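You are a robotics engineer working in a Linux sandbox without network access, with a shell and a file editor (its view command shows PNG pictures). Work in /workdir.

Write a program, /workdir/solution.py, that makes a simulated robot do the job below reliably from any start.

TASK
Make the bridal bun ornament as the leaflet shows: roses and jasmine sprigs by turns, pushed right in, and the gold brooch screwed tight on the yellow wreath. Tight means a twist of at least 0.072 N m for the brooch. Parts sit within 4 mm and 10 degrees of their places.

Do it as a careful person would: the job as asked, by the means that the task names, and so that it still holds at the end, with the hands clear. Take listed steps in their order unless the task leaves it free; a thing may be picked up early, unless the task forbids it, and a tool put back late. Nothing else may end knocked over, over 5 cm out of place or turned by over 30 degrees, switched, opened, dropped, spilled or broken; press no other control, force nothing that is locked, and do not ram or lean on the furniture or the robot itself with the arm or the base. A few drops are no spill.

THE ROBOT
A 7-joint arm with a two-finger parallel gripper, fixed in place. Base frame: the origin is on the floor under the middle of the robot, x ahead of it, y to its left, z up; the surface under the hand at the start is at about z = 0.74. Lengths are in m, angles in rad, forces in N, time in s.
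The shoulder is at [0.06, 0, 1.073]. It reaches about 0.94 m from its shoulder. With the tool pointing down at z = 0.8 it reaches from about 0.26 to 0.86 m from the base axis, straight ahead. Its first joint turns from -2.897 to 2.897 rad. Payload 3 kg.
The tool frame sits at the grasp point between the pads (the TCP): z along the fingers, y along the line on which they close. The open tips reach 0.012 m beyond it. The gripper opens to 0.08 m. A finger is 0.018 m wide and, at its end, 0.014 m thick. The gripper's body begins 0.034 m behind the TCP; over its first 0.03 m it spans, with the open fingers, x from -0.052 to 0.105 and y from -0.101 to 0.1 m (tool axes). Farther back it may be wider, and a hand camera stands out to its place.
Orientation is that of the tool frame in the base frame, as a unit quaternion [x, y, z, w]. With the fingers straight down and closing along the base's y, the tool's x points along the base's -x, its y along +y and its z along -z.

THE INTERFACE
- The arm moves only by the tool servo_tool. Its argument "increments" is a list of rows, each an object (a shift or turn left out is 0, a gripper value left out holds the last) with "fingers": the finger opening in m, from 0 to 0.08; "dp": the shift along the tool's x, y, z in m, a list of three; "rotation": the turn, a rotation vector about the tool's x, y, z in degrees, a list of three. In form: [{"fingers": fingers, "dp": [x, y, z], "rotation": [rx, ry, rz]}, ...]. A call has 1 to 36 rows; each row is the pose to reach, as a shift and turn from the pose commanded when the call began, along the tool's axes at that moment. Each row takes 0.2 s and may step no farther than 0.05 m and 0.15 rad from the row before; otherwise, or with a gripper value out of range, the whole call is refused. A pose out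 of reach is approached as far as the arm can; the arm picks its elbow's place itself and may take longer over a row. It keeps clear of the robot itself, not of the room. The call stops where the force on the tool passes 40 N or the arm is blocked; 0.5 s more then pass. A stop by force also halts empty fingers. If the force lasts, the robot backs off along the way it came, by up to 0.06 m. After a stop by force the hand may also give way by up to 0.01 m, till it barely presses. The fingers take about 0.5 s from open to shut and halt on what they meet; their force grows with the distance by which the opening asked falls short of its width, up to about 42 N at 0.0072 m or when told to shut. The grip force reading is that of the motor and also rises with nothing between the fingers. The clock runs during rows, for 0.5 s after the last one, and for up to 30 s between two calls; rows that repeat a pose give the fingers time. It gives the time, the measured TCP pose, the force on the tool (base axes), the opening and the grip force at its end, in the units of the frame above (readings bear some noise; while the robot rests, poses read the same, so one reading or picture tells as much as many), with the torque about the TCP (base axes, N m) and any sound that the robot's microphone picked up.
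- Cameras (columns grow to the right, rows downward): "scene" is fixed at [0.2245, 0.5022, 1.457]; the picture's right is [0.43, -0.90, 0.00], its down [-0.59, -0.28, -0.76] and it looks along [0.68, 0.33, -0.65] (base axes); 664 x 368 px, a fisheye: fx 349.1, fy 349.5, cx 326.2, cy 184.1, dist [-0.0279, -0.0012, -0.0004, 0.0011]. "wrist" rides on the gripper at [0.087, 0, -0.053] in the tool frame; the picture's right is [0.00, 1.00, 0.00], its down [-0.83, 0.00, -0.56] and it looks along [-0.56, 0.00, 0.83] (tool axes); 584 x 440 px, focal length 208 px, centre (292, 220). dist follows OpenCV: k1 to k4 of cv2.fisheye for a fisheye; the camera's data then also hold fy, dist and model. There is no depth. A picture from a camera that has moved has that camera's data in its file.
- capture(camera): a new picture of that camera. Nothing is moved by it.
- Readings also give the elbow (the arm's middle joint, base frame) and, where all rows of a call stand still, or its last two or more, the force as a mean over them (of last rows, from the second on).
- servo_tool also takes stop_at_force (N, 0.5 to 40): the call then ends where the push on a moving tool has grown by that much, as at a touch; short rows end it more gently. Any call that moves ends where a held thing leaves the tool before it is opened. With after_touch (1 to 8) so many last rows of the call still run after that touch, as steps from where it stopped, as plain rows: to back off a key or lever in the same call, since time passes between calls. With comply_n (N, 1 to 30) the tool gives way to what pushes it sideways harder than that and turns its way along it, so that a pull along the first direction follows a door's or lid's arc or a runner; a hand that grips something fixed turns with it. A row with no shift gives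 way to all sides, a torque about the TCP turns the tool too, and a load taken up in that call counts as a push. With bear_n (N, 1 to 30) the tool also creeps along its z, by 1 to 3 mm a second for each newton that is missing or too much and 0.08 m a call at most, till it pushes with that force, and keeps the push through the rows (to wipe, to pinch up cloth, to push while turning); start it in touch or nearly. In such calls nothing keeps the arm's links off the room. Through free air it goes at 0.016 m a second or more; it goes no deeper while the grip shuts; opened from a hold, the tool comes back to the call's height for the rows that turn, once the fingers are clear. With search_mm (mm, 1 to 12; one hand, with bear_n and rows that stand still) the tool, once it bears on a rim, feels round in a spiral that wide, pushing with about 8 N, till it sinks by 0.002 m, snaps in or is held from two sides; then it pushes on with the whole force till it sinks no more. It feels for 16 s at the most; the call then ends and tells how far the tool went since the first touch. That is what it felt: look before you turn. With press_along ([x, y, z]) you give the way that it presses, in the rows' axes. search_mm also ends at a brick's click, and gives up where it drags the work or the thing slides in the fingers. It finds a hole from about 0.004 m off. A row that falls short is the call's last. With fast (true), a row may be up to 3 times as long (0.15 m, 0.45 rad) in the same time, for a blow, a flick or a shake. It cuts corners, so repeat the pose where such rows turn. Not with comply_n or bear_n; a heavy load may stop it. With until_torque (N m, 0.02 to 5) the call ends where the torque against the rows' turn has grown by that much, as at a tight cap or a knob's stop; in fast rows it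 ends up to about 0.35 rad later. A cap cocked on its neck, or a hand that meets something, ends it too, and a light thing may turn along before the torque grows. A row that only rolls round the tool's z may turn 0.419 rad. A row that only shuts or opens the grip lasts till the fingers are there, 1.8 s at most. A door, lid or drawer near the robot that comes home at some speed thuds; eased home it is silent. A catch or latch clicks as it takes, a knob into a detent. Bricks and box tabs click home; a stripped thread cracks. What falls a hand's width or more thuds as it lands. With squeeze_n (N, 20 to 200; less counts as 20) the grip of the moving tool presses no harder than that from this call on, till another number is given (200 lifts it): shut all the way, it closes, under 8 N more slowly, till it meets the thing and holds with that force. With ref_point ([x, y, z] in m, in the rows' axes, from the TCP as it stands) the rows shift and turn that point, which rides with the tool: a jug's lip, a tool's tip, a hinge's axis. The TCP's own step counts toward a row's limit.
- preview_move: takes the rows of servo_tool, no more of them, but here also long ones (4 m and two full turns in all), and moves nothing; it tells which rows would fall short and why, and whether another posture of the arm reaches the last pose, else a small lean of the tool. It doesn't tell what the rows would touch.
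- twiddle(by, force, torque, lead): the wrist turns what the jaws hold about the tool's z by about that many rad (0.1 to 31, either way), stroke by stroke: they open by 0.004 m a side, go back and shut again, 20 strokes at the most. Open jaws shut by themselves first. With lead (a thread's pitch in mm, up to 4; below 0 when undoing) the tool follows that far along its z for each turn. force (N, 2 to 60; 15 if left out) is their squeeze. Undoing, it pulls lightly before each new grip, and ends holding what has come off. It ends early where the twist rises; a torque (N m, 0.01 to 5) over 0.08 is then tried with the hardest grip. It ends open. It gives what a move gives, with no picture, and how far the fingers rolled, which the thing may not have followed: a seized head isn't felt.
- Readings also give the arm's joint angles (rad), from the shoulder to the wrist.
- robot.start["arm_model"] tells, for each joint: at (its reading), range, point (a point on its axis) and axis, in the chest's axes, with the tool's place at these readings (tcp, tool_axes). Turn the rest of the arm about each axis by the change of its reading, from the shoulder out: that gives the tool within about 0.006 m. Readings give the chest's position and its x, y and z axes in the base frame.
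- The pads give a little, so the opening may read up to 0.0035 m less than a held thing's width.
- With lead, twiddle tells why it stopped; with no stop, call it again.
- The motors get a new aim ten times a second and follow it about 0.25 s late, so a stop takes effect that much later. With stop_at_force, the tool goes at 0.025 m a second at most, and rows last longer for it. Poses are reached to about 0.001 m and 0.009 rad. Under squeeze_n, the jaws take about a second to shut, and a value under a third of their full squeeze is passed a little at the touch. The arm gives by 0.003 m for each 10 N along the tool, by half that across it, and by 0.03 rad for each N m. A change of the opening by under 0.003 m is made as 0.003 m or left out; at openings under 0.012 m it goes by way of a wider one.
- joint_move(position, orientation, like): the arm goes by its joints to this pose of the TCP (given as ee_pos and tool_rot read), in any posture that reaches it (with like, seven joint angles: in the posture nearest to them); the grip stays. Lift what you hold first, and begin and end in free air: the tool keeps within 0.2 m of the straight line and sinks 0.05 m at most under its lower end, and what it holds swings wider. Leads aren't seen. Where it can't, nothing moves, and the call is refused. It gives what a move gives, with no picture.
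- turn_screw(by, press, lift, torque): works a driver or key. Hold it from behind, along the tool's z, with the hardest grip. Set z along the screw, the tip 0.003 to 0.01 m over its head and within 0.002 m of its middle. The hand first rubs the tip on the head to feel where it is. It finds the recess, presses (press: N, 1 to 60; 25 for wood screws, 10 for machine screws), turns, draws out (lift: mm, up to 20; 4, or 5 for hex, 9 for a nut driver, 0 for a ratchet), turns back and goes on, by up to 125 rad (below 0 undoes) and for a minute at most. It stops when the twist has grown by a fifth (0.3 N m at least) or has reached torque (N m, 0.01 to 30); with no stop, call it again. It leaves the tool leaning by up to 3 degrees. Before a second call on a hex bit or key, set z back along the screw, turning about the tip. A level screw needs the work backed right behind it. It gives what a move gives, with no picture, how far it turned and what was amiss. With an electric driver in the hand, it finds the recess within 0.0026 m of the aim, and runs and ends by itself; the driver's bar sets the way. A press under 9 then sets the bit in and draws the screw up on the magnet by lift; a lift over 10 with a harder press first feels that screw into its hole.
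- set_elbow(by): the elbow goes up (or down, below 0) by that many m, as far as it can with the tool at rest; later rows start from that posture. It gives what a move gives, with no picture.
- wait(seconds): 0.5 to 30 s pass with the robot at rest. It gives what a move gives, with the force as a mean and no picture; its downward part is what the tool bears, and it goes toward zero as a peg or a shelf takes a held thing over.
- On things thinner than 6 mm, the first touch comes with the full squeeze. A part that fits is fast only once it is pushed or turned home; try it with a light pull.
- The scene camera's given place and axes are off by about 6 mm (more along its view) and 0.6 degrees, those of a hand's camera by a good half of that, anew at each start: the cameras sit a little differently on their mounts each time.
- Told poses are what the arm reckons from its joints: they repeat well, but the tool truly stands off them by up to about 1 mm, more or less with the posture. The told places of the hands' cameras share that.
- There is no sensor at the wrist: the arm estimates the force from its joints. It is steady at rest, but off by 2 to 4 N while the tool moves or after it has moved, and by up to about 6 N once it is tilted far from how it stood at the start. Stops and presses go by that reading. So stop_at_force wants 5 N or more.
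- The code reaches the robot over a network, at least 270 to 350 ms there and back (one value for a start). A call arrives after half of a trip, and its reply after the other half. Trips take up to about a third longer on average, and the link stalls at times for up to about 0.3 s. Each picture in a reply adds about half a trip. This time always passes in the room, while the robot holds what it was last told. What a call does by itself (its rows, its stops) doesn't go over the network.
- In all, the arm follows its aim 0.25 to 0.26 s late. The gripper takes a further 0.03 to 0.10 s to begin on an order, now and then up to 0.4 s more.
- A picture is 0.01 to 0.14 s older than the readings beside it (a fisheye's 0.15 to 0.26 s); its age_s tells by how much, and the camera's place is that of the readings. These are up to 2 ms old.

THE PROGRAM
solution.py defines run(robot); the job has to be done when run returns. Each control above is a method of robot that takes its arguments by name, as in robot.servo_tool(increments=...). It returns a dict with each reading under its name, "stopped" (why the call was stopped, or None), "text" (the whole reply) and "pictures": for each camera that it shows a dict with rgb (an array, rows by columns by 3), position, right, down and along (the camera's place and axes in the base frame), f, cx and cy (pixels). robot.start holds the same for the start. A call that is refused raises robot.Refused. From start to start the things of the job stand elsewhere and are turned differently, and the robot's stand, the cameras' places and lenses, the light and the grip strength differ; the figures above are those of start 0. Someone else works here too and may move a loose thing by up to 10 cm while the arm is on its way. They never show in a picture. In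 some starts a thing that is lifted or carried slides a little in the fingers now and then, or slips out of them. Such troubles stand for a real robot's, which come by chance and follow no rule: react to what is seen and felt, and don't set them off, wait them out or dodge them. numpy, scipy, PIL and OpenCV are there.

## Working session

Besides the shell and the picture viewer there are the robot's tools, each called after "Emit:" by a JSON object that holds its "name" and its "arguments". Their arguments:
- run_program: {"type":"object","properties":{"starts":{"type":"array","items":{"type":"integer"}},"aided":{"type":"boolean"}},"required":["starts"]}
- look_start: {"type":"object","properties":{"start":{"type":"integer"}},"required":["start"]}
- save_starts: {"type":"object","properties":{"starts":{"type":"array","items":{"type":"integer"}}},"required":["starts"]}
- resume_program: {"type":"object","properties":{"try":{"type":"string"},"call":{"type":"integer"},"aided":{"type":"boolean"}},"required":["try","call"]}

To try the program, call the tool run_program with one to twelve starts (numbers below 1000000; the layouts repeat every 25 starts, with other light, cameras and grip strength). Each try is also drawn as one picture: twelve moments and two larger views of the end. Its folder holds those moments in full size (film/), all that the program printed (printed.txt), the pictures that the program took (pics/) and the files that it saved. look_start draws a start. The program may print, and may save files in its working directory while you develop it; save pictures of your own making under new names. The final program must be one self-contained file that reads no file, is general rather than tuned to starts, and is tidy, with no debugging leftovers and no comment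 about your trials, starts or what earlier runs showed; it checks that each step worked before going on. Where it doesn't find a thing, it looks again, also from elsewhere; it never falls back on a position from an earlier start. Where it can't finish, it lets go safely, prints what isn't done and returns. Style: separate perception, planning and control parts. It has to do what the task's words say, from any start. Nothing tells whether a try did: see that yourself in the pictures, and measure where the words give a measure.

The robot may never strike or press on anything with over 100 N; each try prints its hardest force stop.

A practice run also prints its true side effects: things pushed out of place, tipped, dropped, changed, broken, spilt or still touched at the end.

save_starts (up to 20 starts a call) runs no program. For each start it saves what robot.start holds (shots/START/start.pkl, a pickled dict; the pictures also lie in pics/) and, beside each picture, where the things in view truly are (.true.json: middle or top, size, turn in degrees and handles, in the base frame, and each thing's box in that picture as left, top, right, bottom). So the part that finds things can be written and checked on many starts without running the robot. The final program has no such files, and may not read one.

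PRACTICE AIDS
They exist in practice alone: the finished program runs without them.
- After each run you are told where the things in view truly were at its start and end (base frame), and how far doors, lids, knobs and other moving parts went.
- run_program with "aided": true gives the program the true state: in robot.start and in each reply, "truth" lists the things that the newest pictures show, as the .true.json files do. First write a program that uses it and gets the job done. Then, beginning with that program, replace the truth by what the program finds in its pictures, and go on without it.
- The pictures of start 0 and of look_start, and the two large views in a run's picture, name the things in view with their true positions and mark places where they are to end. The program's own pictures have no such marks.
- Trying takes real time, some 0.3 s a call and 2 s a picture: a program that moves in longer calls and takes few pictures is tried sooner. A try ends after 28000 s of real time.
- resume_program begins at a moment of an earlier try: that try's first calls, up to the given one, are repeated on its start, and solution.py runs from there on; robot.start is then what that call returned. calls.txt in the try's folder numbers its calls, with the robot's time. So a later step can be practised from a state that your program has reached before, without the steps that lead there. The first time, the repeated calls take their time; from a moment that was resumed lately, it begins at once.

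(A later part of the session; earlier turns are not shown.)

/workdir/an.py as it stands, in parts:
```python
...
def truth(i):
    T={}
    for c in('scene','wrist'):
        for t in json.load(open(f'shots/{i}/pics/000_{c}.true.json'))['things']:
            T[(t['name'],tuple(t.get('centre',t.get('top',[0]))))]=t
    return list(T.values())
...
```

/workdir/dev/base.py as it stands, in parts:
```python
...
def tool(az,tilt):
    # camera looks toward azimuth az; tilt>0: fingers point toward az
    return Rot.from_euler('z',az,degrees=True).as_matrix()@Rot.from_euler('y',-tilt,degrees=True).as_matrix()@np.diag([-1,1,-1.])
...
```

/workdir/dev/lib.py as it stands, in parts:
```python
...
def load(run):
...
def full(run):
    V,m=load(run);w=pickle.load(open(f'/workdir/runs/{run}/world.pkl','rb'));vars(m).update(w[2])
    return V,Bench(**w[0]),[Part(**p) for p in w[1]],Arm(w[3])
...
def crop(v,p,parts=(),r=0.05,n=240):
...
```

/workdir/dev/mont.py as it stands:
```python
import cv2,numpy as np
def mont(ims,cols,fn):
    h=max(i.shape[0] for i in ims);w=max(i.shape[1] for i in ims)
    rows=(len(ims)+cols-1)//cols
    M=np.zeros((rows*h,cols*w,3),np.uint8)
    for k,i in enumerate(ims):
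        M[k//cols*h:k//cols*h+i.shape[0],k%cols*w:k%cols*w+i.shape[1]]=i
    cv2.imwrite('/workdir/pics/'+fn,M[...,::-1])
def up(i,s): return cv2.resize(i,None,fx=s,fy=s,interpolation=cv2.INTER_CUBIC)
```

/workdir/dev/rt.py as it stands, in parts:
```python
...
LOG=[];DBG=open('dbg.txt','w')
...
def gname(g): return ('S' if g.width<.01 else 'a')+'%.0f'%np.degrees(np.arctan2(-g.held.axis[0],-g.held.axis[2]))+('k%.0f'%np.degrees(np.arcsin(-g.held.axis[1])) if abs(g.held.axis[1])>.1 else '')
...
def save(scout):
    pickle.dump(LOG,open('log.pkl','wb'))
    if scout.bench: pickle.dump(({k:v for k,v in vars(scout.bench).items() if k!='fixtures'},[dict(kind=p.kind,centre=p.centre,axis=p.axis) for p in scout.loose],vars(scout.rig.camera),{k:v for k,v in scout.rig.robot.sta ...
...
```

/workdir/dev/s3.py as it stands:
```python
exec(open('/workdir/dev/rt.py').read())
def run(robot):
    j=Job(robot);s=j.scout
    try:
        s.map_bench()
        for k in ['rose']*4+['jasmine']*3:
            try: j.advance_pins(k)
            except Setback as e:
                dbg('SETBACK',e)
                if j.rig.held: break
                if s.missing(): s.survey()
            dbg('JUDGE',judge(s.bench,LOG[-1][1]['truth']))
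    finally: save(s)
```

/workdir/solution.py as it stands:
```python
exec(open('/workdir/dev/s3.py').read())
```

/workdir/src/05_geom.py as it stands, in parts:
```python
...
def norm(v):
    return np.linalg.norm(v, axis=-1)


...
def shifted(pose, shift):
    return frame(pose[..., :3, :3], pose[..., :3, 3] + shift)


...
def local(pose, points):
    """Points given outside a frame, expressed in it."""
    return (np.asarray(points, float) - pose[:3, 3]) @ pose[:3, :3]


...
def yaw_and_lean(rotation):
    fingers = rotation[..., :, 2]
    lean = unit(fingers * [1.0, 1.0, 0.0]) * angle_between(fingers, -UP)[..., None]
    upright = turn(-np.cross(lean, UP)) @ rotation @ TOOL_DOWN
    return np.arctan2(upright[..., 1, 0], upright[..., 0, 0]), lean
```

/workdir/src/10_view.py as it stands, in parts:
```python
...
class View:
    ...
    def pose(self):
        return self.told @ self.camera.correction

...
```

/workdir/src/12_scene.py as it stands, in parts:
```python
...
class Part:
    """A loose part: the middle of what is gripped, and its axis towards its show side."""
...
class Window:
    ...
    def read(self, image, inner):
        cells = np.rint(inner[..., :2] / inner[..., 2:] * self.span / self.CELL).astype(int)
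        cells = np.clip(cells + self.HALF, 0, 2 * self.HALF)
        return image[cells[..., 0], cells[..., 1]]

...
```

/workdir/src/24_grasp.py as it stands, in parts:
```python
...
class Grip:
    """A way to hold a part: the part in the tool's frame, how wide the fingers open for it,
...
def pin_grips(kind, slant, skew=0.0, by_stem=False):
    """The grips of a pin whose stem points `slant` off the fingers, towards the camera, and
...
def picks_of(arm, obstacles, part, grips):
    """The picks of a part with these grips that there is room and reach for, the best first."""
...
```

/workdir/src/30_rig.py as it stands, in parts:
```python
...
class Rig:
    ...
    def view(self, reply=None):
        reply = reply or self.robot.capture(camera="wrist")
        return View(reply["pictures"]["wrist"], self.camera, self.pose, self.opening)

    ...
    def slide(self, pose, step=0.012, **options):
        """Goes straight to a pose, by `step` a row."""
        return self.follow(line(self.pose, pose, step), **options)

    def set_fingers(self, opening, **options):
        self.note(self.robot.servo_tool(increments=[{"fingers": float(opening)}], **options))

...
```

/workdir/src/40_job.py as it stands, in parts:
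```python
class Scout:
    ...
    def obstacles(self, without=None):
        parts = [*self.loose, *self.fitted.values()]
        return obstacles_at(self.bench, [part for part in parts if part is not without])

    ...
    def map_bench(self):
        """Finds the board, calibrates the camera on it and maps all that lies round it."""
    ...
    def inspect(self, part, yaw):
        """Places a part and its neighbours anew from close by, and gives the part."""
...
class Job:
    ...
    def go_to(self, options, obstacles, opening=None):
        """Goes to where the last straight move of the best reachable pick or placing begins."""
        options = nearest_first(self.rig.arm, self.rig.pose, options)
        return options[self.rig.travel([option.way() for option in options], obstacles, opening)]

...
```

```bash
cd /workdir && cat src/12_scene.py
```

```text
@dataclass(eq=False)
class Part:
    """A loose part: the middle of what is gripped, and its axis towards its show side."""
    kind: str
    centre: np.ndarray
    axis: np.ndarray

    def at(self, place):
        return self.centre + np.multiply.outer(place, self.axis)

    def moved(self, pose):
        return Part(self.kind, carry(pose, self.centre), pose[:3, :3] @ self.axis)

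    @cached_property
    def balls(self):
        """Balls (x, y, z, radius) that fill the part."""
        plane = np.array([*across(self.axis), self.axis])
        return np.array([[*(self.at(place) + spread * spoke), radius]
                         for place, spread, radius, count in BULK[self.kind]
                         for spoke in heading(np.arange(count) * 2 * np.pi / count) @ plane])


@dataclass
class Bench:
    """What stays put: the frames of the board and the bun, the table's left, right and front
    edges in the board's frame, the frame at the middle of the leaflet's foot, and the spots
    where other things lie."""
    board: np.ndarray
    bun: np.ndarray
    edges: tuple = (-0.45, 0.45, -0.2)
    leaflet: np.ndarray = None
    clutter: np.ndarray = field(default_factory=lambda: np.zeros((0, 3)))

    @cached_property
    def fixtures(self):
        """Balls that fill the bun, the holders and the stands of the wreath and the brooch."""
        stands = [[*spot, 0.009] for spot in carry(self.board, STANDS)]
        return np.vstack([bun_balls(self.bun), holder_balls(self.board), stands])

    def floor_at(self, points):
        """The height of the board or the table under the points."""
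        on_board = np.all(np.abs(local(self.board, points)[..., :2]) < BOARD_HALF, axis=-1)
        return self.board[2, 3] - BOARD_THICK * ~on_board

    def is_open(self, points, inset=-0.01):
        """Which points lie over the table, off the leaflet and off other things."""
        x, y, _ = np.moveaxis(local(self.board, points), -1, 0)
        free = (x > self.edges[0] + inset) & (x < self.edges[1] - inset) & (y > self.edges[2] + inset)
        along, behind, _ = np.moveaxis(local(self.leaflet, points), -1, 0)
        free &= (np.abs(along) > LEAFLET_WIDTH / 2) | (behind < 0.002)
        if len(self.clutter):
            free &= KDTree(self.clutter[:, :2]).query(points[..., :2])[0] > 0.026
        return free


CELL, SWING_ARM = 0.0025, 0.03


def table_grid(board, height):
    """A level grid of points over the board and the table round it, indexed by x and y."""
    x, y = np.arange(-0.65, 0.65, CELL), np.arange(-0.3, 0.34, CELL)
    return carry(board, np.stack(np.meshgrid(x, y, [height], indexing="ij"), -1)[:, :, 0])


def seen_from_above(view, grid):
    coarse = view.shows(grid[::2, ::2]) & (angle_between(view.eye - grid[::2, ::2], UP) < 1.0)
    return np.kron(coarse, np.ones((2, 2)))[:grid.shape[0], :grid.shape[1]]


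def disc(radius, cell=CELL):
    span = np.arange(-int(radius / cell), int(radius / cell) + 1) * cell
    return (np.hypot(*np.meshgrid(span, span)) <= radius).astype(np.uint8)


def largest_patch(mask):
    labels, count = ndimage.label(mask)
    return labels == 1 + np.argmax(np.bincount(labels.ravel())[1:]) if count else mask


def large_patches(mask, area):
    labels, _ = ndimage.label(mask)
    return (labels > 0) & (np.bincount(labels.ravel())[labels] * CELL ** 2 > area)


def find_leaflet(flat, paper):
    """The leaflet's frame from the near edge of the paper; `flat` is the grid of the mask
    `paper` in the board's frame, and so is the result. None if no such edge shows."""
    paper = cv2.morphologyEx(np.uint8(paper & (flat[..., 1] > BOARD_HALF[1] + 0.008)),
                             cv2.MORPH_CLOSE, disc(0.005))
    paper = large_patches(paper, 0.002)
    columns = np.flatnonzero(paper.any(1))
    edge = flat[columns, paper[columns].argmax(1)]
    if len(edge) * CELL < LEAFLET_WIDTH / 2:
        return None
    best = None
    for yaw in np.radians(np.arange(-30, 30.1, 0.5)):
        depth = edge @ heading(yaw + np.pi / 2)
        close = np.abs(depth[:, None] - depth) < 0.003
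        on_line = close[close.sum(1).argmax()]
        if best is None or on_line.sum() > best.sum():
            best = on_line
    foot = edge[best]
    if len(foot) * CELL < LEAFLET_WIDTH / 2:
        return None
    slope, offset = np.polyfit(foot[:, 0], foot[:, 1], 1)
    half = LEAFLET_WIDTH / 2 / np.hypot(1, slope)
    covered = np.sum(np.abs(foot[:, 0] - flat[:, :1, 0]) < half + CELL, axis=1)
    x = flat[covered == covered.max(), 0, 0].mean()
    return frame(turn(np.arctan(slope) * UP), [x, offset + slope * x - CELL, -BOARD_THICK])


def assumed_leaflet(board):
    """Where to fear the leaflet while it hasn't been seen: right behind the board."""
    return board @ frame(np.eye(3), [0.0, BOARD_HALF[1] + 0.02, -BOARD_THICK])


def behind_leaflet(eye, points, leaflet, margin):
    eye, points = local(leaflet, eye), local(leaflet, points)
    facing = np.array([0.0, np.cos(LEAFLET_LEAN), -np.sin(LEAFLET_LEAN)])
    depth, eye_depth = points @ facing + margin, eye @ facing + margin
    share = -eye_depth / np.maximum(depth - eye_depth, 1e-6)
    along = eye[0] + share * (points[..., 0] - eye[0])
    return (depth > 0) & (np.abs(along) < LEAFLET_WIDTH / 2 + 2 * margin)


def survey_bench(views, board, bun):
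    """Maps the table's edges, the leaflet and whatever else lies on the table."""
    grid = table_grid(board, -BOARD_THICK)
    flat = local(board, grid)
    seen = np.array([seen_from_above(view, grid) for view in views])

    def shown(tint):
        shades = [view.sample(grid, view.tints[tint]) for view in views]
        return (seen * shades).sum(0) / np.maximum(seen.sum(0), 1)

    wood, paper = shown("wood"), shown("white")
    on_board = np.all(np.abs(flat[..., :2]) < BOARD_HALF + 0.02, axis=-1)
    table = largest_patch(cv2.morphologyEx(np.uint8((wood > 0.4) | on_board), cv2.MORPH_OPEN,
                                           disc(0.008)) > 0)
    xs = flat[table.sum(1) * CELL > 0.1, 0, 0]
    ys = flat[0, table.sum(0) * CELL > 0.4, 1]
    leaflet = find_leaflet(flat, (paper > 0.6) & (np.abs(flat[..., 0]) < BOARD_HALF[0] + 0.05))
    bench = Bench(board, bun, (xs[0], xs[-1], ys[0]),
                  assumed_leaflet(board) if leaflet is None else board @ leaflet)
    seen = seen * [~behind_leaflet(view.eye, grid, bench.leaflet, 0.006) for view in views]
    foreign = (shown("wood") < 0.3) & seen.any(0) & ~on_board & bench.is_open(grid)
    large = large_patches(cv2.morphologyEx(np.uint8(foreign), cv2.MORPH_OPEN, disc(0.008)), 0.005)
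    bench.clutter = grid[::8, ::8][large[::8, ::8]]
    return bench


def bun_balls(bun):
    """Balls (x, y, z, radius) that fill the bun, its base and its post."""
    def ring(count, spread, height, radius):
        centres = heading(np.arange(count) * 2 * np.pi / count) * spread + height * UP
        return np.column_stack([carry(bun, centres), np.full(count, radius)])
    return np.vstack([ring(20, 0.028, 0.028, 0.034), ring(1, 0.0, 0.014, 0.05),
                      ring(28, 0.06, 0.004, 0.009)]
                     + [ring(1, 0.0, POST_HEIGHT - drop, 0.003) for drop in (0.002, 0.007, 0.012)])


def holder_balls(board):
    """Balls that fill the holders."""
    sides = heading(np.arange(6) * np.pi / 3) * 0.006 - 0.003 * UP
    one = np.vstack([np.column_stack([sides, np.full(6, 0.004)]),
                     [[0, 0, -0.01, 0.0095], [0, 0, -0.02, 0.0095]]])
    return np.vstack([one + [*top, 0.0] for top in carry(board, HOLDERS)])


def behind_balls(eye, points, balls):
    """Which points one of the balls hides from the eye."""
    ways = points - eye
    lengths = norm(ways)[..., None]
    offsets = balls[:, :3] - eye
    along = np.minimum((ways / lengths) @ offsets.T, lengths)
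    reach = 2 * along * ((ways / lengths) @ offsets.T) - along ** 2
    return np.any((np.sum(offsets ** 2, 1) - reach < balls[:, 3] ** 2) & (along > 0), axis=-1)


def in_sight(view, points, bench, others):
    """Which points neither the hand, the bun, the holders nor the other parts hide."""
    balls = np.vstack([bench.fixtures, *(part.balls for part in others)])
    middle = points.reshape(-1, 3).mean(0)
    spread = norm(points - middle).max()
    near = norm(np.cross(balls[:, :3] - view.eye, unit(middle - view.eye))) < spread + balls[:, 3]
    return view.shows(points) & ~behind_balls(view.eye, points, balls[near])


def plain_backdrop(view, bench):
    """The mask of pixels that look at bare table or board, where a part would stand out."""
    if view.backdrop is None:
        rows, columns = view.rgb.shape[:2]
        pixels = np.stack(np.meshgrid(np.arange(0, columns, 2), np.arange(0, rows, 2)), -1) + 0.5
        ground = view.on_level(pixels, bench.board[2, 3] - BOARD_THICK)
        plain = (bench.is_open(ground, 0.003) & view.shows(ground)
                 & ~behind_leaflet(view.eye, ground, bench.leaflet, 0.002))
        view.backdrop = cv2.resize(np.float32(plain), (columns, rows))
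    return view.backdrop


def ring_mean(image, inner, outer, cell=CELL):
    kernel = np.float32(disc(outer, cell))
    if inner > 0:
        hole = disc(inner, cell)
        kernel -= np.pad(hole, (len(kernel) - len(hole)) // 2)
    return cv2.filter2D(np.float32(image), -1, kernel / kernel.sum())


class Layers:
    """The views' tints laid over each other on a few levels above the table."""

    def __init__(self, views, bench):
        self.bench, self.levels = bench, []
        for height in (-0.002, 0.012, 0.026, 0.042):
            grid = table_grid(bench.board, height)
            sums = {tint: np.zeros((2, *grid.shape[:2]), np.float32)
                    for tint in ("red", "white", "yellow", "green")}
            for view in views:
                pixels = np.float32(view.project(grid))
                weight = seen_from_above(view, grid) * unit(view.eye - grid)[..., 2] ** 4
                plain = weight * cv2.remap(plain_backdrop(view, bench), pixels, None, cv2.INTER_LINEAR)
                for tint, total in sums.items():
                    trust = weight if tint == "green" else plain
                    total += [trust * cv2.remap(view.tints[tint], pixels, None, cv2.INTER_LINEAR), trust]
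            self.levels.append((grid, sums))

    def peaks(self, pattern, least):
        """The spots where the views agree on a round pattern, best first, as (score, point).
        The pattern is a list of (weight, tint, inner radius, outer radius)."""
        found, kept = [], []
        for grid, sums in self.levels:
            score = sum(gain * ring_mean(sums[tint][0], inner, outer)
                        / np.maximum(ring_mean(sums[tint][1], inner, outer), 0.2)
                        for gain, tint, inner, outer in pattern)
            tops = np.argwhere((score == ndimage.maximum_filter(score, 7)) & (score > least))
            found += [(score[i, j], grid[i, j]) for i, j in tops]
        for score, point in sorted(found, key=lambda peak: -peak[0]):
            if self.bench.is_open(point) and all(norm((point - other)[:2]) > 0.016 for _, other in kept):
                kept.append((score, point))
        return kept


class Window:
    """A view's tints on a square round a point, to try many poses of a pin against."""
    CELL, HALF = 0.001, 60

    def __init__(self, view, bench, kind, point, others):
        self.eye, self.span = view.eye, norm(point - view.eye)
        self.axes = np.array([*across(unit(point - view.eye)), unit(point - view.eye)])
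        steps = np.arange(-self.HALF, self.HALF + 1) * self.CELL
        grid = point + np.stack(np.meshgrid(steps, steps, indexing="ij"), -1) @ self.axes[:2]
        clear = cv2.resize(np.float32(in_sight(view, grid[::3, ::3], bench, others)), grid.shape[:2])
        bloom, green, stalk = (view.sample(grid, view.tints[tint])
                               for tint in (OUTLINES[kind][-1][0], "green", "stalk"))
        plain = clear * view.sample(grid, plain_backdrop(view, bench))
        beyond = 0.7 * ring_mean(plain * bloom, 0.015, 0.019, self.CELL)
        self.head = ring_mean(clear * (bloom - 0.4), 0.0, 0.011, self.CELL) - beyond
        self.head_cover = ring_mean(clear * green, 0.0, 0.011, self.CELL)
        self.calyx = ring_mean(clear * (green - 0.3), 0.0, 0.005, self.CELL)
        stalk = clear * np.minimum(1.5 * stalk, 1.0)
        self.stem = (ndimage.gaussian_filter(stalk - 0.15 * clear, 1.0)
                     - ring_mean(stalk, 0.003, 0.005, self.CELL))

    def read(self, image, inner):
        cells = np.rint(inner[..., :2] / inner[..., 2:] * self.span / self.CELL).astype(int)
        cells = np.clip(cells + self.HALF, 0, 2 * self.HALF)
        return image[cells[..., 0], cells[..., 1]]

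    def support(self, centres, axes):
        """How well the tints bear out each pin."""
        places = np.array([-0.014, -0.023, -0.026, -0.029, -0.032, -0.035, -0.038, -0.04])
        centres, axes = (centres - self.eye) @ self.axes.T, axes @ self.axes.T
        stalks = axes[:, None] * places[:, None]
        shown = (stalks[..., 2] < 0) | (norm(stalks[..., :2]) > 0.0115)
        stem = np.mean(shown[:, 1:] * self.read(self.stem, centres[:, None] + stalks[:, 1:]), axis=1)
        calyx = shown[:, 0] * self.read(self.calyx, centres + stalks[:, 0])
        head = self.read(self.head, centres) + ramp(axes[:, 2], 0.3, 1) * self.read(self.head_cover, centres)
        return head + 0.6 * calyx + norm(axes[:, :2]) * stem


def guess_pin(views, bench, kind, point, place, others):
    """The pin that best bears out the views and has the given place on its axis near `point`."""
    windows = [Window(view, bench, kind, point, others) for view in views]
    chance = np.random.default_rng(0)
    points, axes = point[None], UP[None]
    for scatter, swing, kept in ((0.004, 100.0, 150), (0.003, 0.2, 60), (0.002, 0.1, 25), (0.001, 0.05, 1)):
        parents = chance.integers(len(points), size=3000)
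        points = points[parents] + chance.normal(0, scatter, (3000, 3))
        axes = unit(axes[parents] + chance.normal(0, swing, (3000, 3)))
        centres, tips = points - place * axes, points + (PIN_TIP - place) * axes
        sunk = (np.maximum(bench.floor_at(centres) + 0.007 - centres[:, 2], 0)
                + np.maximum(bench.floor_at(tips) - tips[:, 2], 0))
        support = np.average([window.support(centres, axes) for window in windows], axis=0,
                             weights=[1 / window.span for window in windows])
        best = np.argsort(np.minimum(20 * sunk, 0.08) - support)[:kept]
        points, axes = points[best], axes[best]
    return Part(kind, points[0] - place * axes[0], axes[0])


def outline_of(view, part):
    """Points on the part's outline as the view shows it: for each tint the points in
    space and the outward normals in the picture."""
    first, second = across(part.axis)
    angles = np.linspace(0, 2 * np.pi, 36, endpoint=False)
    spokes = np.outer(np.cos(angles), first) + np.outer(np.sin(angles), second)
    pieces = []
    for tint, profile in OUTLINES[part.kind]:
        cloud = np.vstack([part.at(place) + radius * spokes for place, radius in profile])
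        hull = cloud[cv2.convexHull(np.float32(view.project(cloud)), returnPoints=False).ravel()]
        corners = view.project(hull)
        sides = np.roll(corners, -1, 0) - corners
        normals = unit(sides[:, ::-1] * [1, -1])
        length = np.concatenate([[0.0], np.cumsum(norm(sides))])
        steps = np.arange(0.0, length[-1], 1.2)
        k = np.searchsorted(length, steps, side="right") - 1
        share = ((steps - length[k]) / norm(sides)[k])[:, None]
        pieces.append((tint, hull[k] + share * (np.roll(hull, -1, 0) - hull)[k], normals[k],
                       corners, normals))
    bloom_first = (view.eye - part.at(-0.009)) @ part.axis > 0
    outlines = []
    for index, (tint, points, normals, _, _) in enumerate(pieces):
        beyond = view.project(points) + normals
        keep = np.ones(len(points), bool)
        for other, (other_tint, _, _, corners, faces) in enumerate(pieces):
            if other != index and (other_tint == tint or (other > index) == bloom_first):
                keep &= np.max(beyond @ faces.T - np.sum(corners * faces, 1), axis=1) > 0.5
        outlines.append((tint, points[keep], normals[keep]))
    return outlines


def edge_offsets(view, tint, pixels, normals, reach):
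    """How far along each normal the tint truly ends (pixels), and how surely."""
    step, lag = 0.5, 3
    offsets = np.arange(-reach - lag * step, reach + (lag + 0.5) * step, step)
    where = pixels[:, None] + offsets[:, None] * normals[:, None]
    shade = view.at_pixels(where, view.tints[tint])
    change = norm(ndimage.gaussian_filter1d(view.at_pixels(where), 1.2, axis=1, order=1))
    fall = np.maximum(shade[:, :-2 * lag] - shade[:, 2 * lag:], 0)
    nearness = np.exp(-0.5 * (offsets[lag:-lag] / reach) ** 2)
    best = np.argmax(fall * np.sqrt(change[:, lag:-lag]) * nearness, axis=1)
    rows = np.arange(len(pixels))
    window = best[:, None] + np.arange(2 * lag + 1)
    ridge = change[rows[:, None], window]
    ridge = np.maximum(ridge - 0.7 * ridge.max(1, keepdims=True), 0) + 1e-9
    return np.sum(ridge * offsets[window], 1) / ridge.sum(1), ramp(fall[rows, best], 0.1, 0.4)


def outline_gaps(view, part, bench, others, reach):
    """How the edges in a view bear on a pin's pose, for each piece of its outline that shows:
    (is it the stalk, how each point moves with the pose, its gap, its weight, its agreement)."""
    scale = view.focal / norm(view.eye - part.centre)
    for tint, points, normals in outline_of(view, part):
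        clear = in_sight(view, points, bench, others) if len(points) else np.zeros(0, bool)
        if tint == "white":
            clear &= view.sample(points, plain_backdrop(view, bench)) > 0.9
        if clear.any():
            points, normals = points[clear], normals[clear]
            pixels, span = view.project(points), max(reach * scale, 2.0)
            gaps, sure = edge_offsets(view, tint, pixels, normals, span)
            moves = [*np.eye(3), *(np.cross(swing, points - part.centre) / SWING_ARM
                                   for swing in across(part.axis))]
            slopes = np.column_stack([np.sum((view.project(points + 1e-4 * move) - pixels) * normals, 1)
                                      for move in moves]) / 1e-4
            noise = 0.4 + (0.0002 if tint == "stalk" else 0.0006) * scale
            weights = np.sqrt(sure / (1 + (gaps / max(noise, 0.4 * span)) ** 2)) / noise
            yield tint == "stalk", slopes, gaps, weights, sure * (np.abs(gaps) < 0.6 + 2 * noise)


def fit_pin(views, part, bench, others=(), leash=(1.0, 1.0), reaches=(5, 5, 4, 3, 2, 1.5, 1.5)):
    """Fits a pin's outline to the edges in the views, within `reaches` (mm) of it. `leash` says
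    how readily it shifts and swings from where it is. Gives the pin, the shares of the head's
    and the stalk's outline that were found, and the number of views that bear it out."""
    first, shares, witnesses = part, [0.0, 0.0], 0
    for reach in reaches:
        pieces = [list(outline_gaps(view, part, bench, others, reach / 1000)) for view in views]
        if not any(pieces):
            break
        is_stalk, slopes, gaps, weights, hits = zip(*sum(pieces, []))
        swings = np.array(across(part.axis))
        strayed = np.append(part.centre - first.centre,
                            swings @ np.cross(first.axis, part.axis) * SWING_ARM)
        weights, pull = np.concatenate(weights), 1 / np.repeat(leash, (3, 2))
        design = np.vstack([np.vstack(slopes) * weights[:, None], np.diag(pull), np.eye(5) / 0.003])
        wanted = np.concatenate([np.concatenate(gaps) * weights, -pull * strayed, np.zeros(5)])
        change = np.linalg.lstsq(design, wanted, rcond=None)[0]
        part = Part(part.kind, part.centre + change[:3], turn(change[3:] @ swings / SWING_ARM) @ part.axis)
        is_stalk, hits = np.repeat(is_stalk, list(map(len, hits))), np.concatenate(hits)
        shares = [hits[mask].sum() / max(mask.sum(), 1) for mask in (~is_stalk, is_stalk)]
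        witnesses = sum(sum(piece[4].sum() for piece in seen) * norm(view.eye - part.centre) / view.focal > 0.015
                        for view, seen in zip(views, pieces))
    return part, *shares, witnesses


def confirm_pin(views, bench, guess, others):
    """The pin that the views show near the guess; None if they show none."""
    pin, head, stalk, witnesses = fit_pin(views, guess, bench, others)
    if pin.axis[2] > 0.94 and head > 0.8:
        pin, stalk = fit_pin(views, replace(pin, axis=UP), bench, others, (1.0, 1e-6), (2, 1.5))[0], 1.0
    apart = all(norm(pin.centre - other.centre) > 0.018 for other in others)
    return pin if apart and witnesses > 1 and head > 0.65 and stalk > 0.6 else None


def locate_pin(views, bench, kind, point, place, others):
    """The pin that has the given place on its axis near `point`; None if the views show none."""
    views = nearest_views(views, point)
    if len(views) < 2:
        return None
    return confirm_pin(views, bench, guess_pin(views, bench, kind, point, place, others), others)


def find_pins(views, layers, others):
    """The further loose pins that the views show, found by their heads or else by their calyxes."""
    leads, pins = [], []
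    for kind, pieces in OUTLINES.items():
        tint = pieces[-1][0]
        pattern = [(1.0, tint, 0.0, 0.009), (-0.8, tint, 0.018, 0.023), (0.5, "green", 0.0, 0.007)]
        leads += [(score, kind, point, 0.0) for score, point in layers.peaks(pattern, 0.45)[:14]]
    leads.sort(key=lambda lead: -lead[0])
    calyxes = layers.peaks([(1.0, "green", 0.0, 0.004), (-1.0, "green", 0.012, 0.018)], 0.3)[:16]
    leads += [(score, kind, point, -0.014) for score, point in calyxes for kind in OUTLINES]
    for _, kind, point, place in leads:
        known = others + pins
        explained = any(np.any(norm(part.balls[:, :3] - point) < part.balls[:, 3] + 0.006) for part in known)
        if not explained and norm((point - layers.bench.bun[:3, 3])[:2]) > 0.07:
            pin = locate_pin(views, layers.bench, kind, point, place, known)
            pins += [] if pin is None else [pin]
    return pins


def triangulate(eyes, points):
    """The point nearest to the rays from the eyes through the points, and each ray's miss."""
    ways = unit(np.array(points) - eyes)
    squash = np.eye(3) - ways[:, :, None] * ways[:, None]
    weights = (0.1 / norm(np.array(points) - eyes)[:, None, None]) ** 2
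    middle = np.mean(points, 0)
    pulls = (weights * squash @ (np.array(points) - middle)[..., None]).sum(0)[:, 0]
    point = middle + np.linalg.solve((weights * squash).sum(0) + 1e-4 * np.eye(3), pulls)
    return point, norm(np.cross(ways, point - eyes))


def fit_disc(views, part):
    """The wreath or the brooch placed by the round edges on its top; None unless two views agree."""
    for reach in (0.007, 0.002):
        sights = [(view, find_circle(view, part.centre, part.axis, radius, reach, contrast))
                  for view in views for radius, contrast in TOP_EDGES[part.kind]]
        sights = [(view, seen) for view, seen in sights if seen is not None]
        if len({view for view, _ in sights}) < 2:
            return None
        centre, misses = triangulate([view.eye for view, _ in sights], [seen for _, seen in sights])
        part = replace(part, centre=centre)
    return part if np.median(misses) < 0.001 else None


def nearest_views(views, point):
    return sorted((view for view in views if view.shows(point)),
                  key=lambda view: norm(view.eye - point))[:6]


def find_disc(views, layers, kind):
    """The wreath or the brooch where the views show it, else None."""
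    for (_, centre), rise in product(layers.peaks(FACES[kind], 1.0)[:3], (0.0, 0.007, -0.006)):
        part = fit_disc(nearest_views(views, centre), Part(kind, centre + rise * UP, UP))
        if part is not None:
            return part
    return None


def find_parts(views, bench, known=()):
    """The parts that the views show besides the known ones."""
    layers = Layers(views, bench)
    discs = [find_disc(views, layers, kind) for kind in FACES if all(part.kind != kind for part in known)]
    discs = [part for part in discs if part is not None]
    return discs + find_pins(views, layers, [*known, *discs])


def find_again(views, bench, part, others):
    """A known part as the views show it now; None if it is no longer about there."""
    if part.kind in FACES:
        return fit_disc(views, part)
    return (locate_pin(views, bench, part.kind, part.centre, 0.0, others)
            or confirm_pin(views, bench, part, others))
```

```bash
cd /workdir && cat > /tmp/a.py <<'E'
exec(open('/workdir/dev/lib.py').read())
V,B,P,arm=full('012_start4')
print([(i,v.tag) for i,v in enumerate(V)])
print([k for k in vars(V[0])])
L=pickle.load(open('runs/012_start4/log.pkl','rb'))
ims=[L[i][1]['pictures']['wrist']['rgb'] for i in (10,11,12,14,17,19)]
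mont(ims,3,'a.png')
for i in (0,9,12,15,18,20,26,29,35,38,44,47):
    print(i,[(t['name'],np.round(t['centre'],4),t.get('turn')) for t in V[i].truth if 'board' in t['name'] or 'bun' in t['name']])
E
python /tmp/a.py; cat runs/012_start4/printed.txt | head -30; head -c 1500 runs/012_start4/calls.txt
```

```text
[(0, 'seek_board'), (1, 'tour'), (2, 'tour'), (3, 'tour'), (4, 'tour'), (5, 'tour'), (6, 'tour'), (7, 'tour'), (8, 'tour'), (9, 'close_ups'), (10, 'close_ups'), (11, 'take'), (12, 'close_ups'), (13, 'close_ups'), (14, 'take'), (15, 'close_ups'), (16, 'close_ups'), (17, 'take'), (18, 'close_ups'), (19, 'close_ups'), (20, 'tour'), (21, 'tour'), (22, 'tour'), (23, 'tour'), (24, 'tour'), (25, 'tour'), (26, 'close_ups'), (27, 'close_ups'), (28, 'take'), (29, 'tour'), (30, 'tour'), (31, 'tour'), (32, 'tour'), (33, 'tour'), (34, 'tour'), (35, 'close_ups'), (36, 'close_ups'), (37, 'take'), (38, 'tour'), (39, 'tour'), (40, 'tour'), (41, 'tour'), (42, 'tour'), (43, 'tour'), (44, 'close_ups'), (45, 'close_ups'), (46, 'take'), (47, 'tour'), (48, 'tour'), (49, 'tour'), (50, 'tour'), (51, 'tour'), (52, 'tour')]
['rgb', 'told', 'focal', 'middle', 'camera', 'tool', 'opening', 'backdrop', 'tag', 'truth']
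0 [('bun pad', array([0.45 , 0.552, 0.793]), None), ('bun board', array([0.443, 0.544, 0.759]), None)]
9 [('bun pad', array([0.45 , 0.552, 0.793]), None), ('bun board', array([0.443, 0.544, 0.759]), None), ('bun ornament leaflet', array([0.651, 0.717, 0.873]), None)]
12 [('bun pad', array([0.45 , 0.552, 0.793]), None), ('bun board', array([0.443, 0.544, 0.759]), None), ('bun ornament leaflet', array([0.651, 0.717, 0.873]), None)]
15 [('bun pad', array([0.452, 0.554, 0.793]), None), ('bun board', array([0.445, 0.548, 0.759]), None), ('bun ornament leaflet', array([0.651, 0.717, 0.873]), None)]
18 [('bun pad', array([0.452, 0.554, 0.793]), None), ('bun board', array([0.445, 0.548, 0.759]), None)]
20 [('bun pad', array([0.452, 0.554, 0.793]), None), ('bun board', array([0.445, 0.548, 0.759]), None), ('bun ornament leaflet', array([0.651, 0.717, 0.873]), None)]
26 [('bun pad', array([0.452, 0.554, 0.793]), None), ('bun board', array([0.445, 0.548, 0.759]), None), ('bun ornament leaflet', array([0.651, 0.717, 0.873]), None)]
29 [('bun pad', array([0.452, 0.554, 0.793]), None), ('bun board', array([0.445, 0.548, 0.759]), None), ('bun ornament leaflet', array([0.651, 0.717, 0.873]), None)]
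35 [('bun pad', array([0.452, 0.554, 0.793]), None), ('bun board', array([0.445, 0.548, 0.759]), None), ('bun ornament leaflet', array([0.651, 0.717, 0.873]), None)]
38 [('bun pad', array([0.452, 0.554, 0.793]), None), ('bun board', array([0.445, 0.548, 0.759]), None), ('bun ornament leaflet', array([0.651, 0.717, 0.873]), None)]
44 [('bun pad', array([0.452, 0.554, 0.793]), None), ('bun board', array([0.445, 0.548, 0.759]), None), ('bun ornament leaflet', array([0.651, 0.717, 0.873]), None)]
47 [('bun pad', array([0.452, 0.554, 0.793]), None), ('bun board', array([0.445, 0.548, 0.759]), None), ('bun ornament leaflet', array([0.651, 0.717, 0.873]), None)]
1 2.9 s servo_tool
2 3.3 s capture
3 7.0 s servo_tool
4 7.3 s capture
5 10.4 s servo_tool
6 10.8 s capture
7 14.3 s servo_tool
8 14.7 s capture
9 18.1 s servo_tool
10 18.5 s capture
11 22.0 s servo_tool
12 22.3 s capture
13 24.9 s servo_tool
14 25.2 s capture
15 28.8 s servo_tool
16 29.2 s capture
17 48.6 s servo_tool
18 48.9 s capture
19 50.7 s servo_tool
20 51.0 s capture
21 55.4 s servo_tool
22 55.7 s capture
23 58.7 s servo_tool
24 60.0 s servo_tool
25 61.2 s servo_tool
26 63.0 s servo_tool
27 70.9 s servo_tool
28 71.2 s capture
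29 72.9 s servo_tool
30 73.2 s capture
31 76.7 s servo_tool
32 77.1 s capture
33 80.1 s servo_tool
34 81.4 s servo_tool
35 82.8 s servo_tool
36 84.5 s servo_tool
37 93.3 s servo_tool
38 93.6 s capture
39 95.3 s servo_tool
40 95.7 s capture
41 98.5 s servo_tool
42 98.8 s capture
43 101.9 s servo_tool
44 103.2 s servo_tool
45 104.5 s servo_tool
46 106.2 s servo_tool
47 114.0 s servo_tool
48 114.3 s capture
49 116.1 s servo_tool
50 116.5 s capture
51 121.7 s servo_tool
52 122.1 s capture
53 124.7 s servo_tool
54 125.1 s capture
55 127.6 s servo_tool
56 127.9 s capture
57 133.5 s servo_tool
58 133.8 s capture
59 136.6 s servo_tool
60 136.9 s capture
61 139.2 s servo_tool
62 139.6 s capture
63 155.2 s servo_tool
64 155.6 s capture
65 157.6 s servo_tool
66 157.9 s capture
67 163.5 s servo_tool
68 163.9 s capture
69 166.8 s servo_tool
70 168.1 s servo_tool
71 169.4 s servo_tool
72 171.1 s servo_tool
73 177.8 s servo_tool
74 178.1 s capture
75 180.7 s ser
```

View /workdir/pics/a.png

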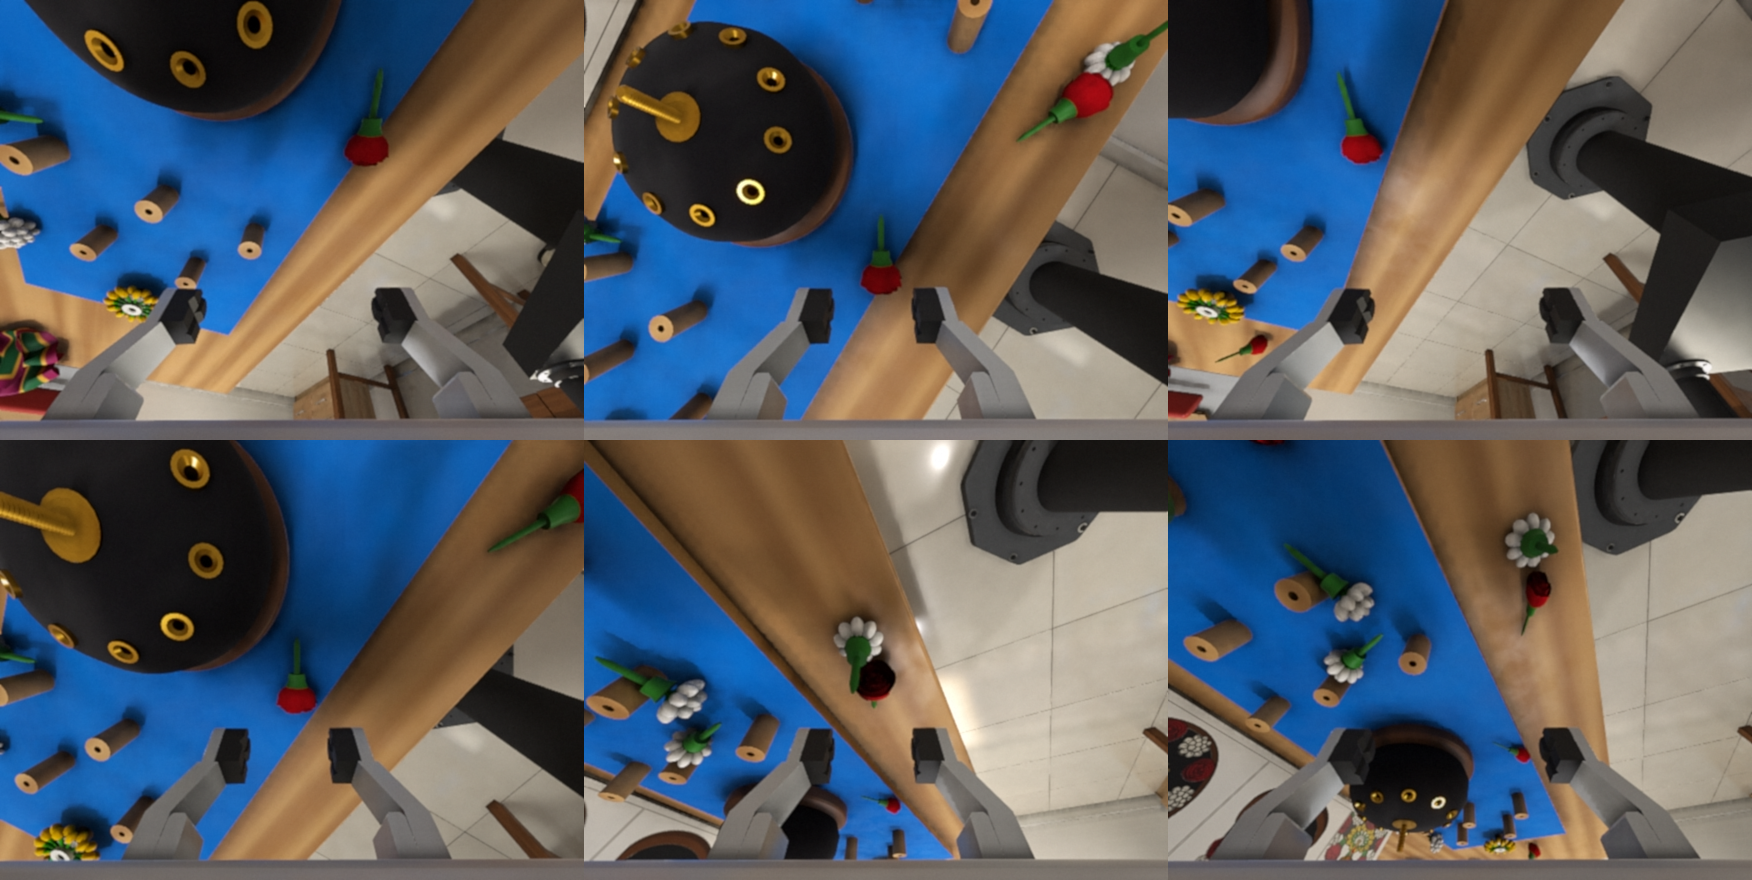

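```bash
cd /workdir && cat > dev/s4.py <<'E'
exec(open('/workdir/dev/rt.py').read())
def calyx_grips(kind):
    out=[]
    for slant in np.radians([70,80,90,100,110,-70,-80,-90,-100,-110]):
        axis=-np.array([np.sin(slant),0,np.cos(slant)])
        out.append(Grip(Part(kind,0.005*UP+0.021*axis,axis),0.026,0.011,abs(abs(slant)-np.pi/2)))
    return out
def run(robot):
    j=Job(robot);s=j.scout;rig=j.rig
    try:
        s.map_bench();done=[]
        for kind,style,cmds in TESTS:
            best=None
            for p in s.loose:
                if p.kind!=kind or any(norm(p.centre-d)<0.02 for d in done): continue
                mk=lambda p:picks_of(rig.arm,s.obstacles(p),p,calyx_grips(kind) if style=='calyx' else [g for sl in SLANTS for g in pin_grips(kind,sl,0,style=='stem')])
                pk=mk(p)
                if pk and (best is None or pk[0].cost<best.cost): best=pk[0]
            if best is None: print('none',kind,style);continue
            try:
                p=s.inspect(best.part,yaw_and_lean(best.pose[:3,:3])[0]);done.append(p.centre)
                tr=LOG[-1][1]['truth'];t=min([t for t in tr if kind in t['name']],key=lambda t:norm(p.at(-0.016)-t['centre']))
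                pick=j.go_to(mk(p)[:10],s.obstacles(),mk(p)[0].grip.opening)
                rig.slide(pick.pose,0.005,fingers=pick.grip.opening,stop_at_force=8)
                out=[]
                for w,o in cmds:
                    rig.set_fingers(w,**o);out.append((w,o,round(rig.opening*1000,1),rig.reply['grip_force']))
                rig.view()
                rig.slide(pick.way()[0],0.008);v=rig.view()
                t2=[x for x in v.truth if x['name']==t['name']]
                print(t['name'],style,gname(pick.grip),out,'lifted w',round(rig.opening*1000,1),rig.reply['grip_force'],'dz',t2 and round(t2[0]['centre'][2]-t['centre'][2],3),t['tilt'],t2 and t2[0]['tilt'],'view',v.n)
                rig.slide(shifted(pick.pose,0.001*UP),0.008)
                rig.set_fingers(pick.grip.opening);rig.slide(pick.way()[0]);rig.view()
            except Setback as e: print(kind,style,e)
    finally: save(s)
TESTS=[('rose','calyx',[(0,dict(squeeze_n=20))]),('jasmine','calyx',[(0,dict(squeeze_n=200))]),
       ('rose','stem',[(0,dict(squeeze_n=200))]),
       ('rose','head',[(0,dict(squeeze_n=20))]),('jasmine','head',[(0,dict(squeeze_n=20))]),
       ('rose','head',[(0.0255,dict(squeeze_n=20))]),('jasmine','head',[(0.0245,dict(squeeze_n=20))]),
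       ('rose','head',[(0.024,dict(squeeze_n=20))])]
E
echo "exec(open('/workdir/dev/s4.py').read())" > solution.py
```

```text
(no output)
```

Emit:
{"name": "run_program", "arguments": {"starts": [1], "aided": true}}

```text
start 1: the program ran to its end; ended at 209 s after 131 calls; force stops 0; side effects: juda rose1 broken; juda rose2 broken; juda rose4 broken; juda jasmine4 broken; juda jasmine5 broken; picture: runs/013_start1/film.png
truly, at the start (base frame, m): rose pin middle [0.725, 0.285, 0.753], turned 166.0 degrees; jasmine sprig middle [0.475, 0.407, 0.765], turned 52.0 degrees; rose pin middle [0.327, 0.72, 0.778], turned -44.0 degrees; jasmine sprig middle [0.511, 0.662, 0.766], turned 54.0 degrees; rose pin middle [0.275, 0.433, 0.766], turned 154.0 degrees; jasmine sprig middle [0.297, 0.725, 0.765], turned -54.0 degrees; rose pin middle [0.416, 0.322, 0.756], turned -95.0 degrees; jasmine sprig middle [0.355, 0.344, 0.749], turned -171.0 degrees; rose pin middle [0.342, 0.39, 0.749], turned 79.0 degrees; jasmine sprig middle [0.507, 0.306, 0.765], turned -161.0 degrees; crown wreath middle [0.213, 0.704, 0.768], turned -45.0 degrees; brooch middle [0.598, 0.318, 0.771], turned 135.0 degrees
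truly, at the end (base frame, m): rose pin middle [0.725, 0.285, 0.753], turned 165.0 degrees; jasmine sprig middle [0.475, 0.407, 0.765], turned 52.0 degrees; rose pin middle [0.327, 0.72, 0.778], turned -44.0 degrees; jasmine sprig middle [0.51, 0.662, 0.766], turned 53.0 degrees; rose pin middle [0.274, 0.432, 0.766], turned 154.0 degrees; jasmine sprig middle [0.297, 0.725, 0.765], turned -54.0 degrees; rose pin middle [0.418, 0.322, 0.756], turned -95.0 degrees; jasmine sprig middle [0.355, 0.344, 0.749], turned -171.0 degrees; rose pin middle [0.342, 0.39, 0.749], turned 74.0 degrees; jasmine sprig middle [0.508, 0.306, 0.765], turned -160.0 degrees; crown wreath middle [0.213, 0.704, 0.768], turned -45.0 degrees; brooch middle [0.598, 0.318, 0.771], turned 135.0 degrees; bun board middle [0.407, 0.509, 0.759], turned -45.0 degrees; bun pad middle [0.414, 0.516, 0.793], turned -45.0 degrees; bun ornament leaflet middle [0.603, 0.736, 0.873], turned -55.0 degrees
/workdir/src/10_view.py:44: RuntimeWarning: divide by zero encountered in divide
  "white": ramp(grey, 0.12, 0.45) * ramp(blue / (wood + 0.02), 0.14, 0.3),
rose pin calyx a90 [(0, {'squeeze_n': 20}, 5.8, 21.8)] lifted w 3.4 21.9 dz 0.045 90 89 view 13
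jasmine sprig calyx a90 [(0, {'squeeze_n': 200}, 5.4, 22.0)] lifted w 3.4 22.4 dz 0.0 90 90 view 18
rose pin stem S180 [(0, {'squeeze_n': 200}, 1.7, 21.5)] lifted w 1.7 22.0 dz -0.025 180 90 view 23
rose pin head a50 [(0, {'squeeze_n': 20}, 13.6, 21.5)] lifted w 9.5 22.0 dz -0.003 54 90 view 28
jasmine sprig head a-80 [(0, {'squeeze_n': 20}, 14.3, 21.5)] lifted w 9.2 21.9 dz 0.016 72 90 view 33
rose pin head a170 [(0.0255, {'squeeze_n': 20}, 25.5, 0.8)] lifted w 25.5 0.4 dz -0.013 180 90 view 38
jasmine sprig head a-160 [(0.0245, {'squeeze_n': 20}, 24.8, 0.1)] lifted w 24.5 1.5 dz -0.001 180 90 view 43
rose pin head a-70 [(0.024, {'squeeze_n': 20}, 24.1, 1.5)] lifted w 24.1 1.3 dz 0.004 71 90 view 48
```

```bash
cd /workdir && cat > /tmp/a.py <<'E'
exec(open('/workdir/dev/lib.py').read())
V,B,P,arm=full('013_start1')
print(V[13].truth[0])
ims=[]
for i in (13,18,23,28,33,38,43,48):
    for k in (i-1,i,i+1):
        v=V[k];tcp=V[i-1].tool[:3,3] if k!=i else v.tool[:3,3]
        t=min([t for t in v.truth if 'pin' in t['name'] or 'sprig' in t['name']],key=lambda t:norm(tcp-t['centre']))
        print(k,t['name'],t['centre'],t['size'],t['tilt'],np.round(local(v.tool,t['centre'])*1000,1))
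    ims+=[crop(V[i],V[i].tool[:3,3],r=0.04,n=300),crop(V[i+1],V[i-1].tool[:3,3],r=0.04,n=300)]
mont(ims,6,'a.png')
E
python /tmp/a.py; sed -n 18,50p runs/013_start1/dbg.txt | cut -c1-250
```

```text
{'name': 'rose pin', 'centre': [0.724, 0.285, 0.798], 'size': [0.027, 0.027, 0.052], 'yaw': 166.0, 'tilt': 89, 'foot_top_z': [0.779, 0.817]}
12 rose pin [0.724, 0.285, 0.753] [0.027, 0.027, 0.052] 90 [-3.7 -0.2  2.4]
13 rose pin [0.724, 0.285, 0.798] [0.027, 0.027, 0.052] 89 [-3.8 -0.2  2.2]
14 rose pin [0.725, 0.285, 0.753] [0.027, 0.027, 0.052] 90 [-3.8 -0.5 46.8]
17 jasmine sprig [0.508, 0.306, 0.765] [0.027, 0.027, 0.052] 90 [-3.8 -0.7  3.1]
18 jasmine sprig [0.508, 0.306, 0.81] [0.027, 0.027, 0.052] 90 [-3.7 -0.7  2.7]
19 jasmine sprig [0.508, 0.306, 0.765] [0.027, 0.027, 0.052] 90 [-4.1 -1.  48. ]
22 rose pin [0.327, 0.72, 0.778] [0.027, 0.027, 0.052] 180 [-0.3  0.6 20.3]
23 rose pin [0.327, 0.72, 0.822] [0.027, 0.027, 0.052] 180 [ 0.3  1.2 20.8]
24 rose pin [0.327, 0.72, 0.778] [0.027, 0.027, 0.052] 180 [ 0.7  0.9 64.6]
27 rose pin [0.417, 0.321, 0.756] [0.027, 0.027, 0.052] 54 [13.2 -1.5 12. ]
28 rose pin [0.418, 0.321, 0.802] [0.027, 0.027, 0.052] 54 [12.5 -2.  11.8]
29 rose pin [0.418, 0.322, 0.756] [0.027, 0.027, 0.052] 54 [ 8.  -2.7 56.7]
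32 jasmine sprig [0.355, 0.344, 0.749] [0.027, 0.027, 0.052] 72 [-14.4  -1.2   4.5]
33 jasmine sprig [0.355, 0.344, 0.794] [0.027, 0.027, 0.052] 72 [-15.   -1.3   4.5]
34 jasmine sprig [0.355, 0.344, 0.749] [0.027, 0.027, 0.052] 72 [-23.7  -1.6  48.8]
37 rose pin [0.275, 0.432, 0.766] [0.027, 0.027, 0.052] 180 [ 3.8 -1.5 -8.9]
38 rose pin [0.275, 0.432, 0.81] [0.027, 0.027, 0.052] 180 [ 2.8 -0.8 -8.4]
39 rose pin [0.274, 0.432, 0.766] [0.027, 0.027, 0.052] 180 [-3.7 -1.  34.9]
42 jasmine sprig [0.51, 0.663, 0.766] [0.027, 0.027, 0.052] 180 [-6.9 -0.2 -8.2]
43 jasmine sprig [0.51, 0.662, 0.774] [0.027, 0.027, 0.052] 180 [-6.6 -1.  -8.4]
44 jasmine sprig [0.51, 0.662, 0.766] [0.027, 0.027, 0.052] 180 [ 8.3 -0.5 33.3]
47 rose pin [0.341, 0.39, 0.749] [0.027, 0.027, 0.052] 71 [-14.    0.2  12.4]
48 rose pin [0.341, 0.39, 0.754] [0.027, 0.027, 0.052] 71 [-13.7   0.2  12.9]
49 rose pin [0.342, 0.39, 0.749] [0.027, 0.027, 0.052] 71 [-14.2  10.6  55.7]
  view 8 tour 
26.7 raise_elbow w79.9 F[ 1 -1  0]   
29.9 tour w79.9 F[ 2 -1  0] err [-1.8  0.8 -0.4] 0.4  
  view 9 tour 
44.3 close_ups w79.9 F[ 2 -1  0] err [ 0.1 -0.5  0.1] 0.4  
  view 10 close_ups 
46.0 close_ups w79.9 F[ 1 -3  0] err [0.4 0.6 1.6] 0.5  
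  view 11 close_ups 
48.0 run w25.8 F[ 3 -2 -1] err [-0.6  0.7 -0.8] 0.5  
50.6 run w25.8 F[2 0 0] err [ 0.3 -0.5 -0.1] 0.3  
51.8 run w5.8 F[2 0 0]   
  view 12 run 
54.3 run w3.4 F[ 2 -2 -1] err [ 0.1 -0.5 -0.3] 0.1  
  view 13 run 
56.8 run w3.1 F[ 2 -3  0] err [-0.   0.4  0.5] 0.3  
57.9 run w26.2 F[ 2 -3  0]   
59.5 run w26.2 F[ 2 -2 -1] err [ 0.3  0.3 -0.7] 0.3  
  view 14 run 
62.4 close_ups w79.9 F[ 0  0 -1] err [-0.4 -0.9  1.9] 0.4  
  view 15 close_ups 
64.4 close_ups w79.9 F[ 2 -1  0] err [-0.3 -0.  -0.1] 0.2  
  view 16 close_ups 
66.5 run w26.2 F[ 0 -1 -1] err [0.4 0.2 0.1] 0.5  
69.3 run w26.2 F[ 0 -1  2] err [-0.3  0.2 -0. ] 0.2  
70.5 run w5.4 F[ 0 -1  2]   
  view 17 run 
72.9 run w3.4 F[ 2 -3 -1] err [-0.2  0.  -0.4] 0.2  
  view 18 run 
75.3 run w3.1 F[ 1 -2  1] err [-0.2 -0.1 -0.1] 0.4  
76.5 run w26.2 F[ 1 -2  1]   
78.0 run w26.2 F[ 1 -2  0] err [ 0.  -0.2 -0.2] 0.1  
  view 19 run 
84.0 close_ups w79.9 F[ 2 -4 -1] err [0.3 0.6 0.2] 0.3  
```

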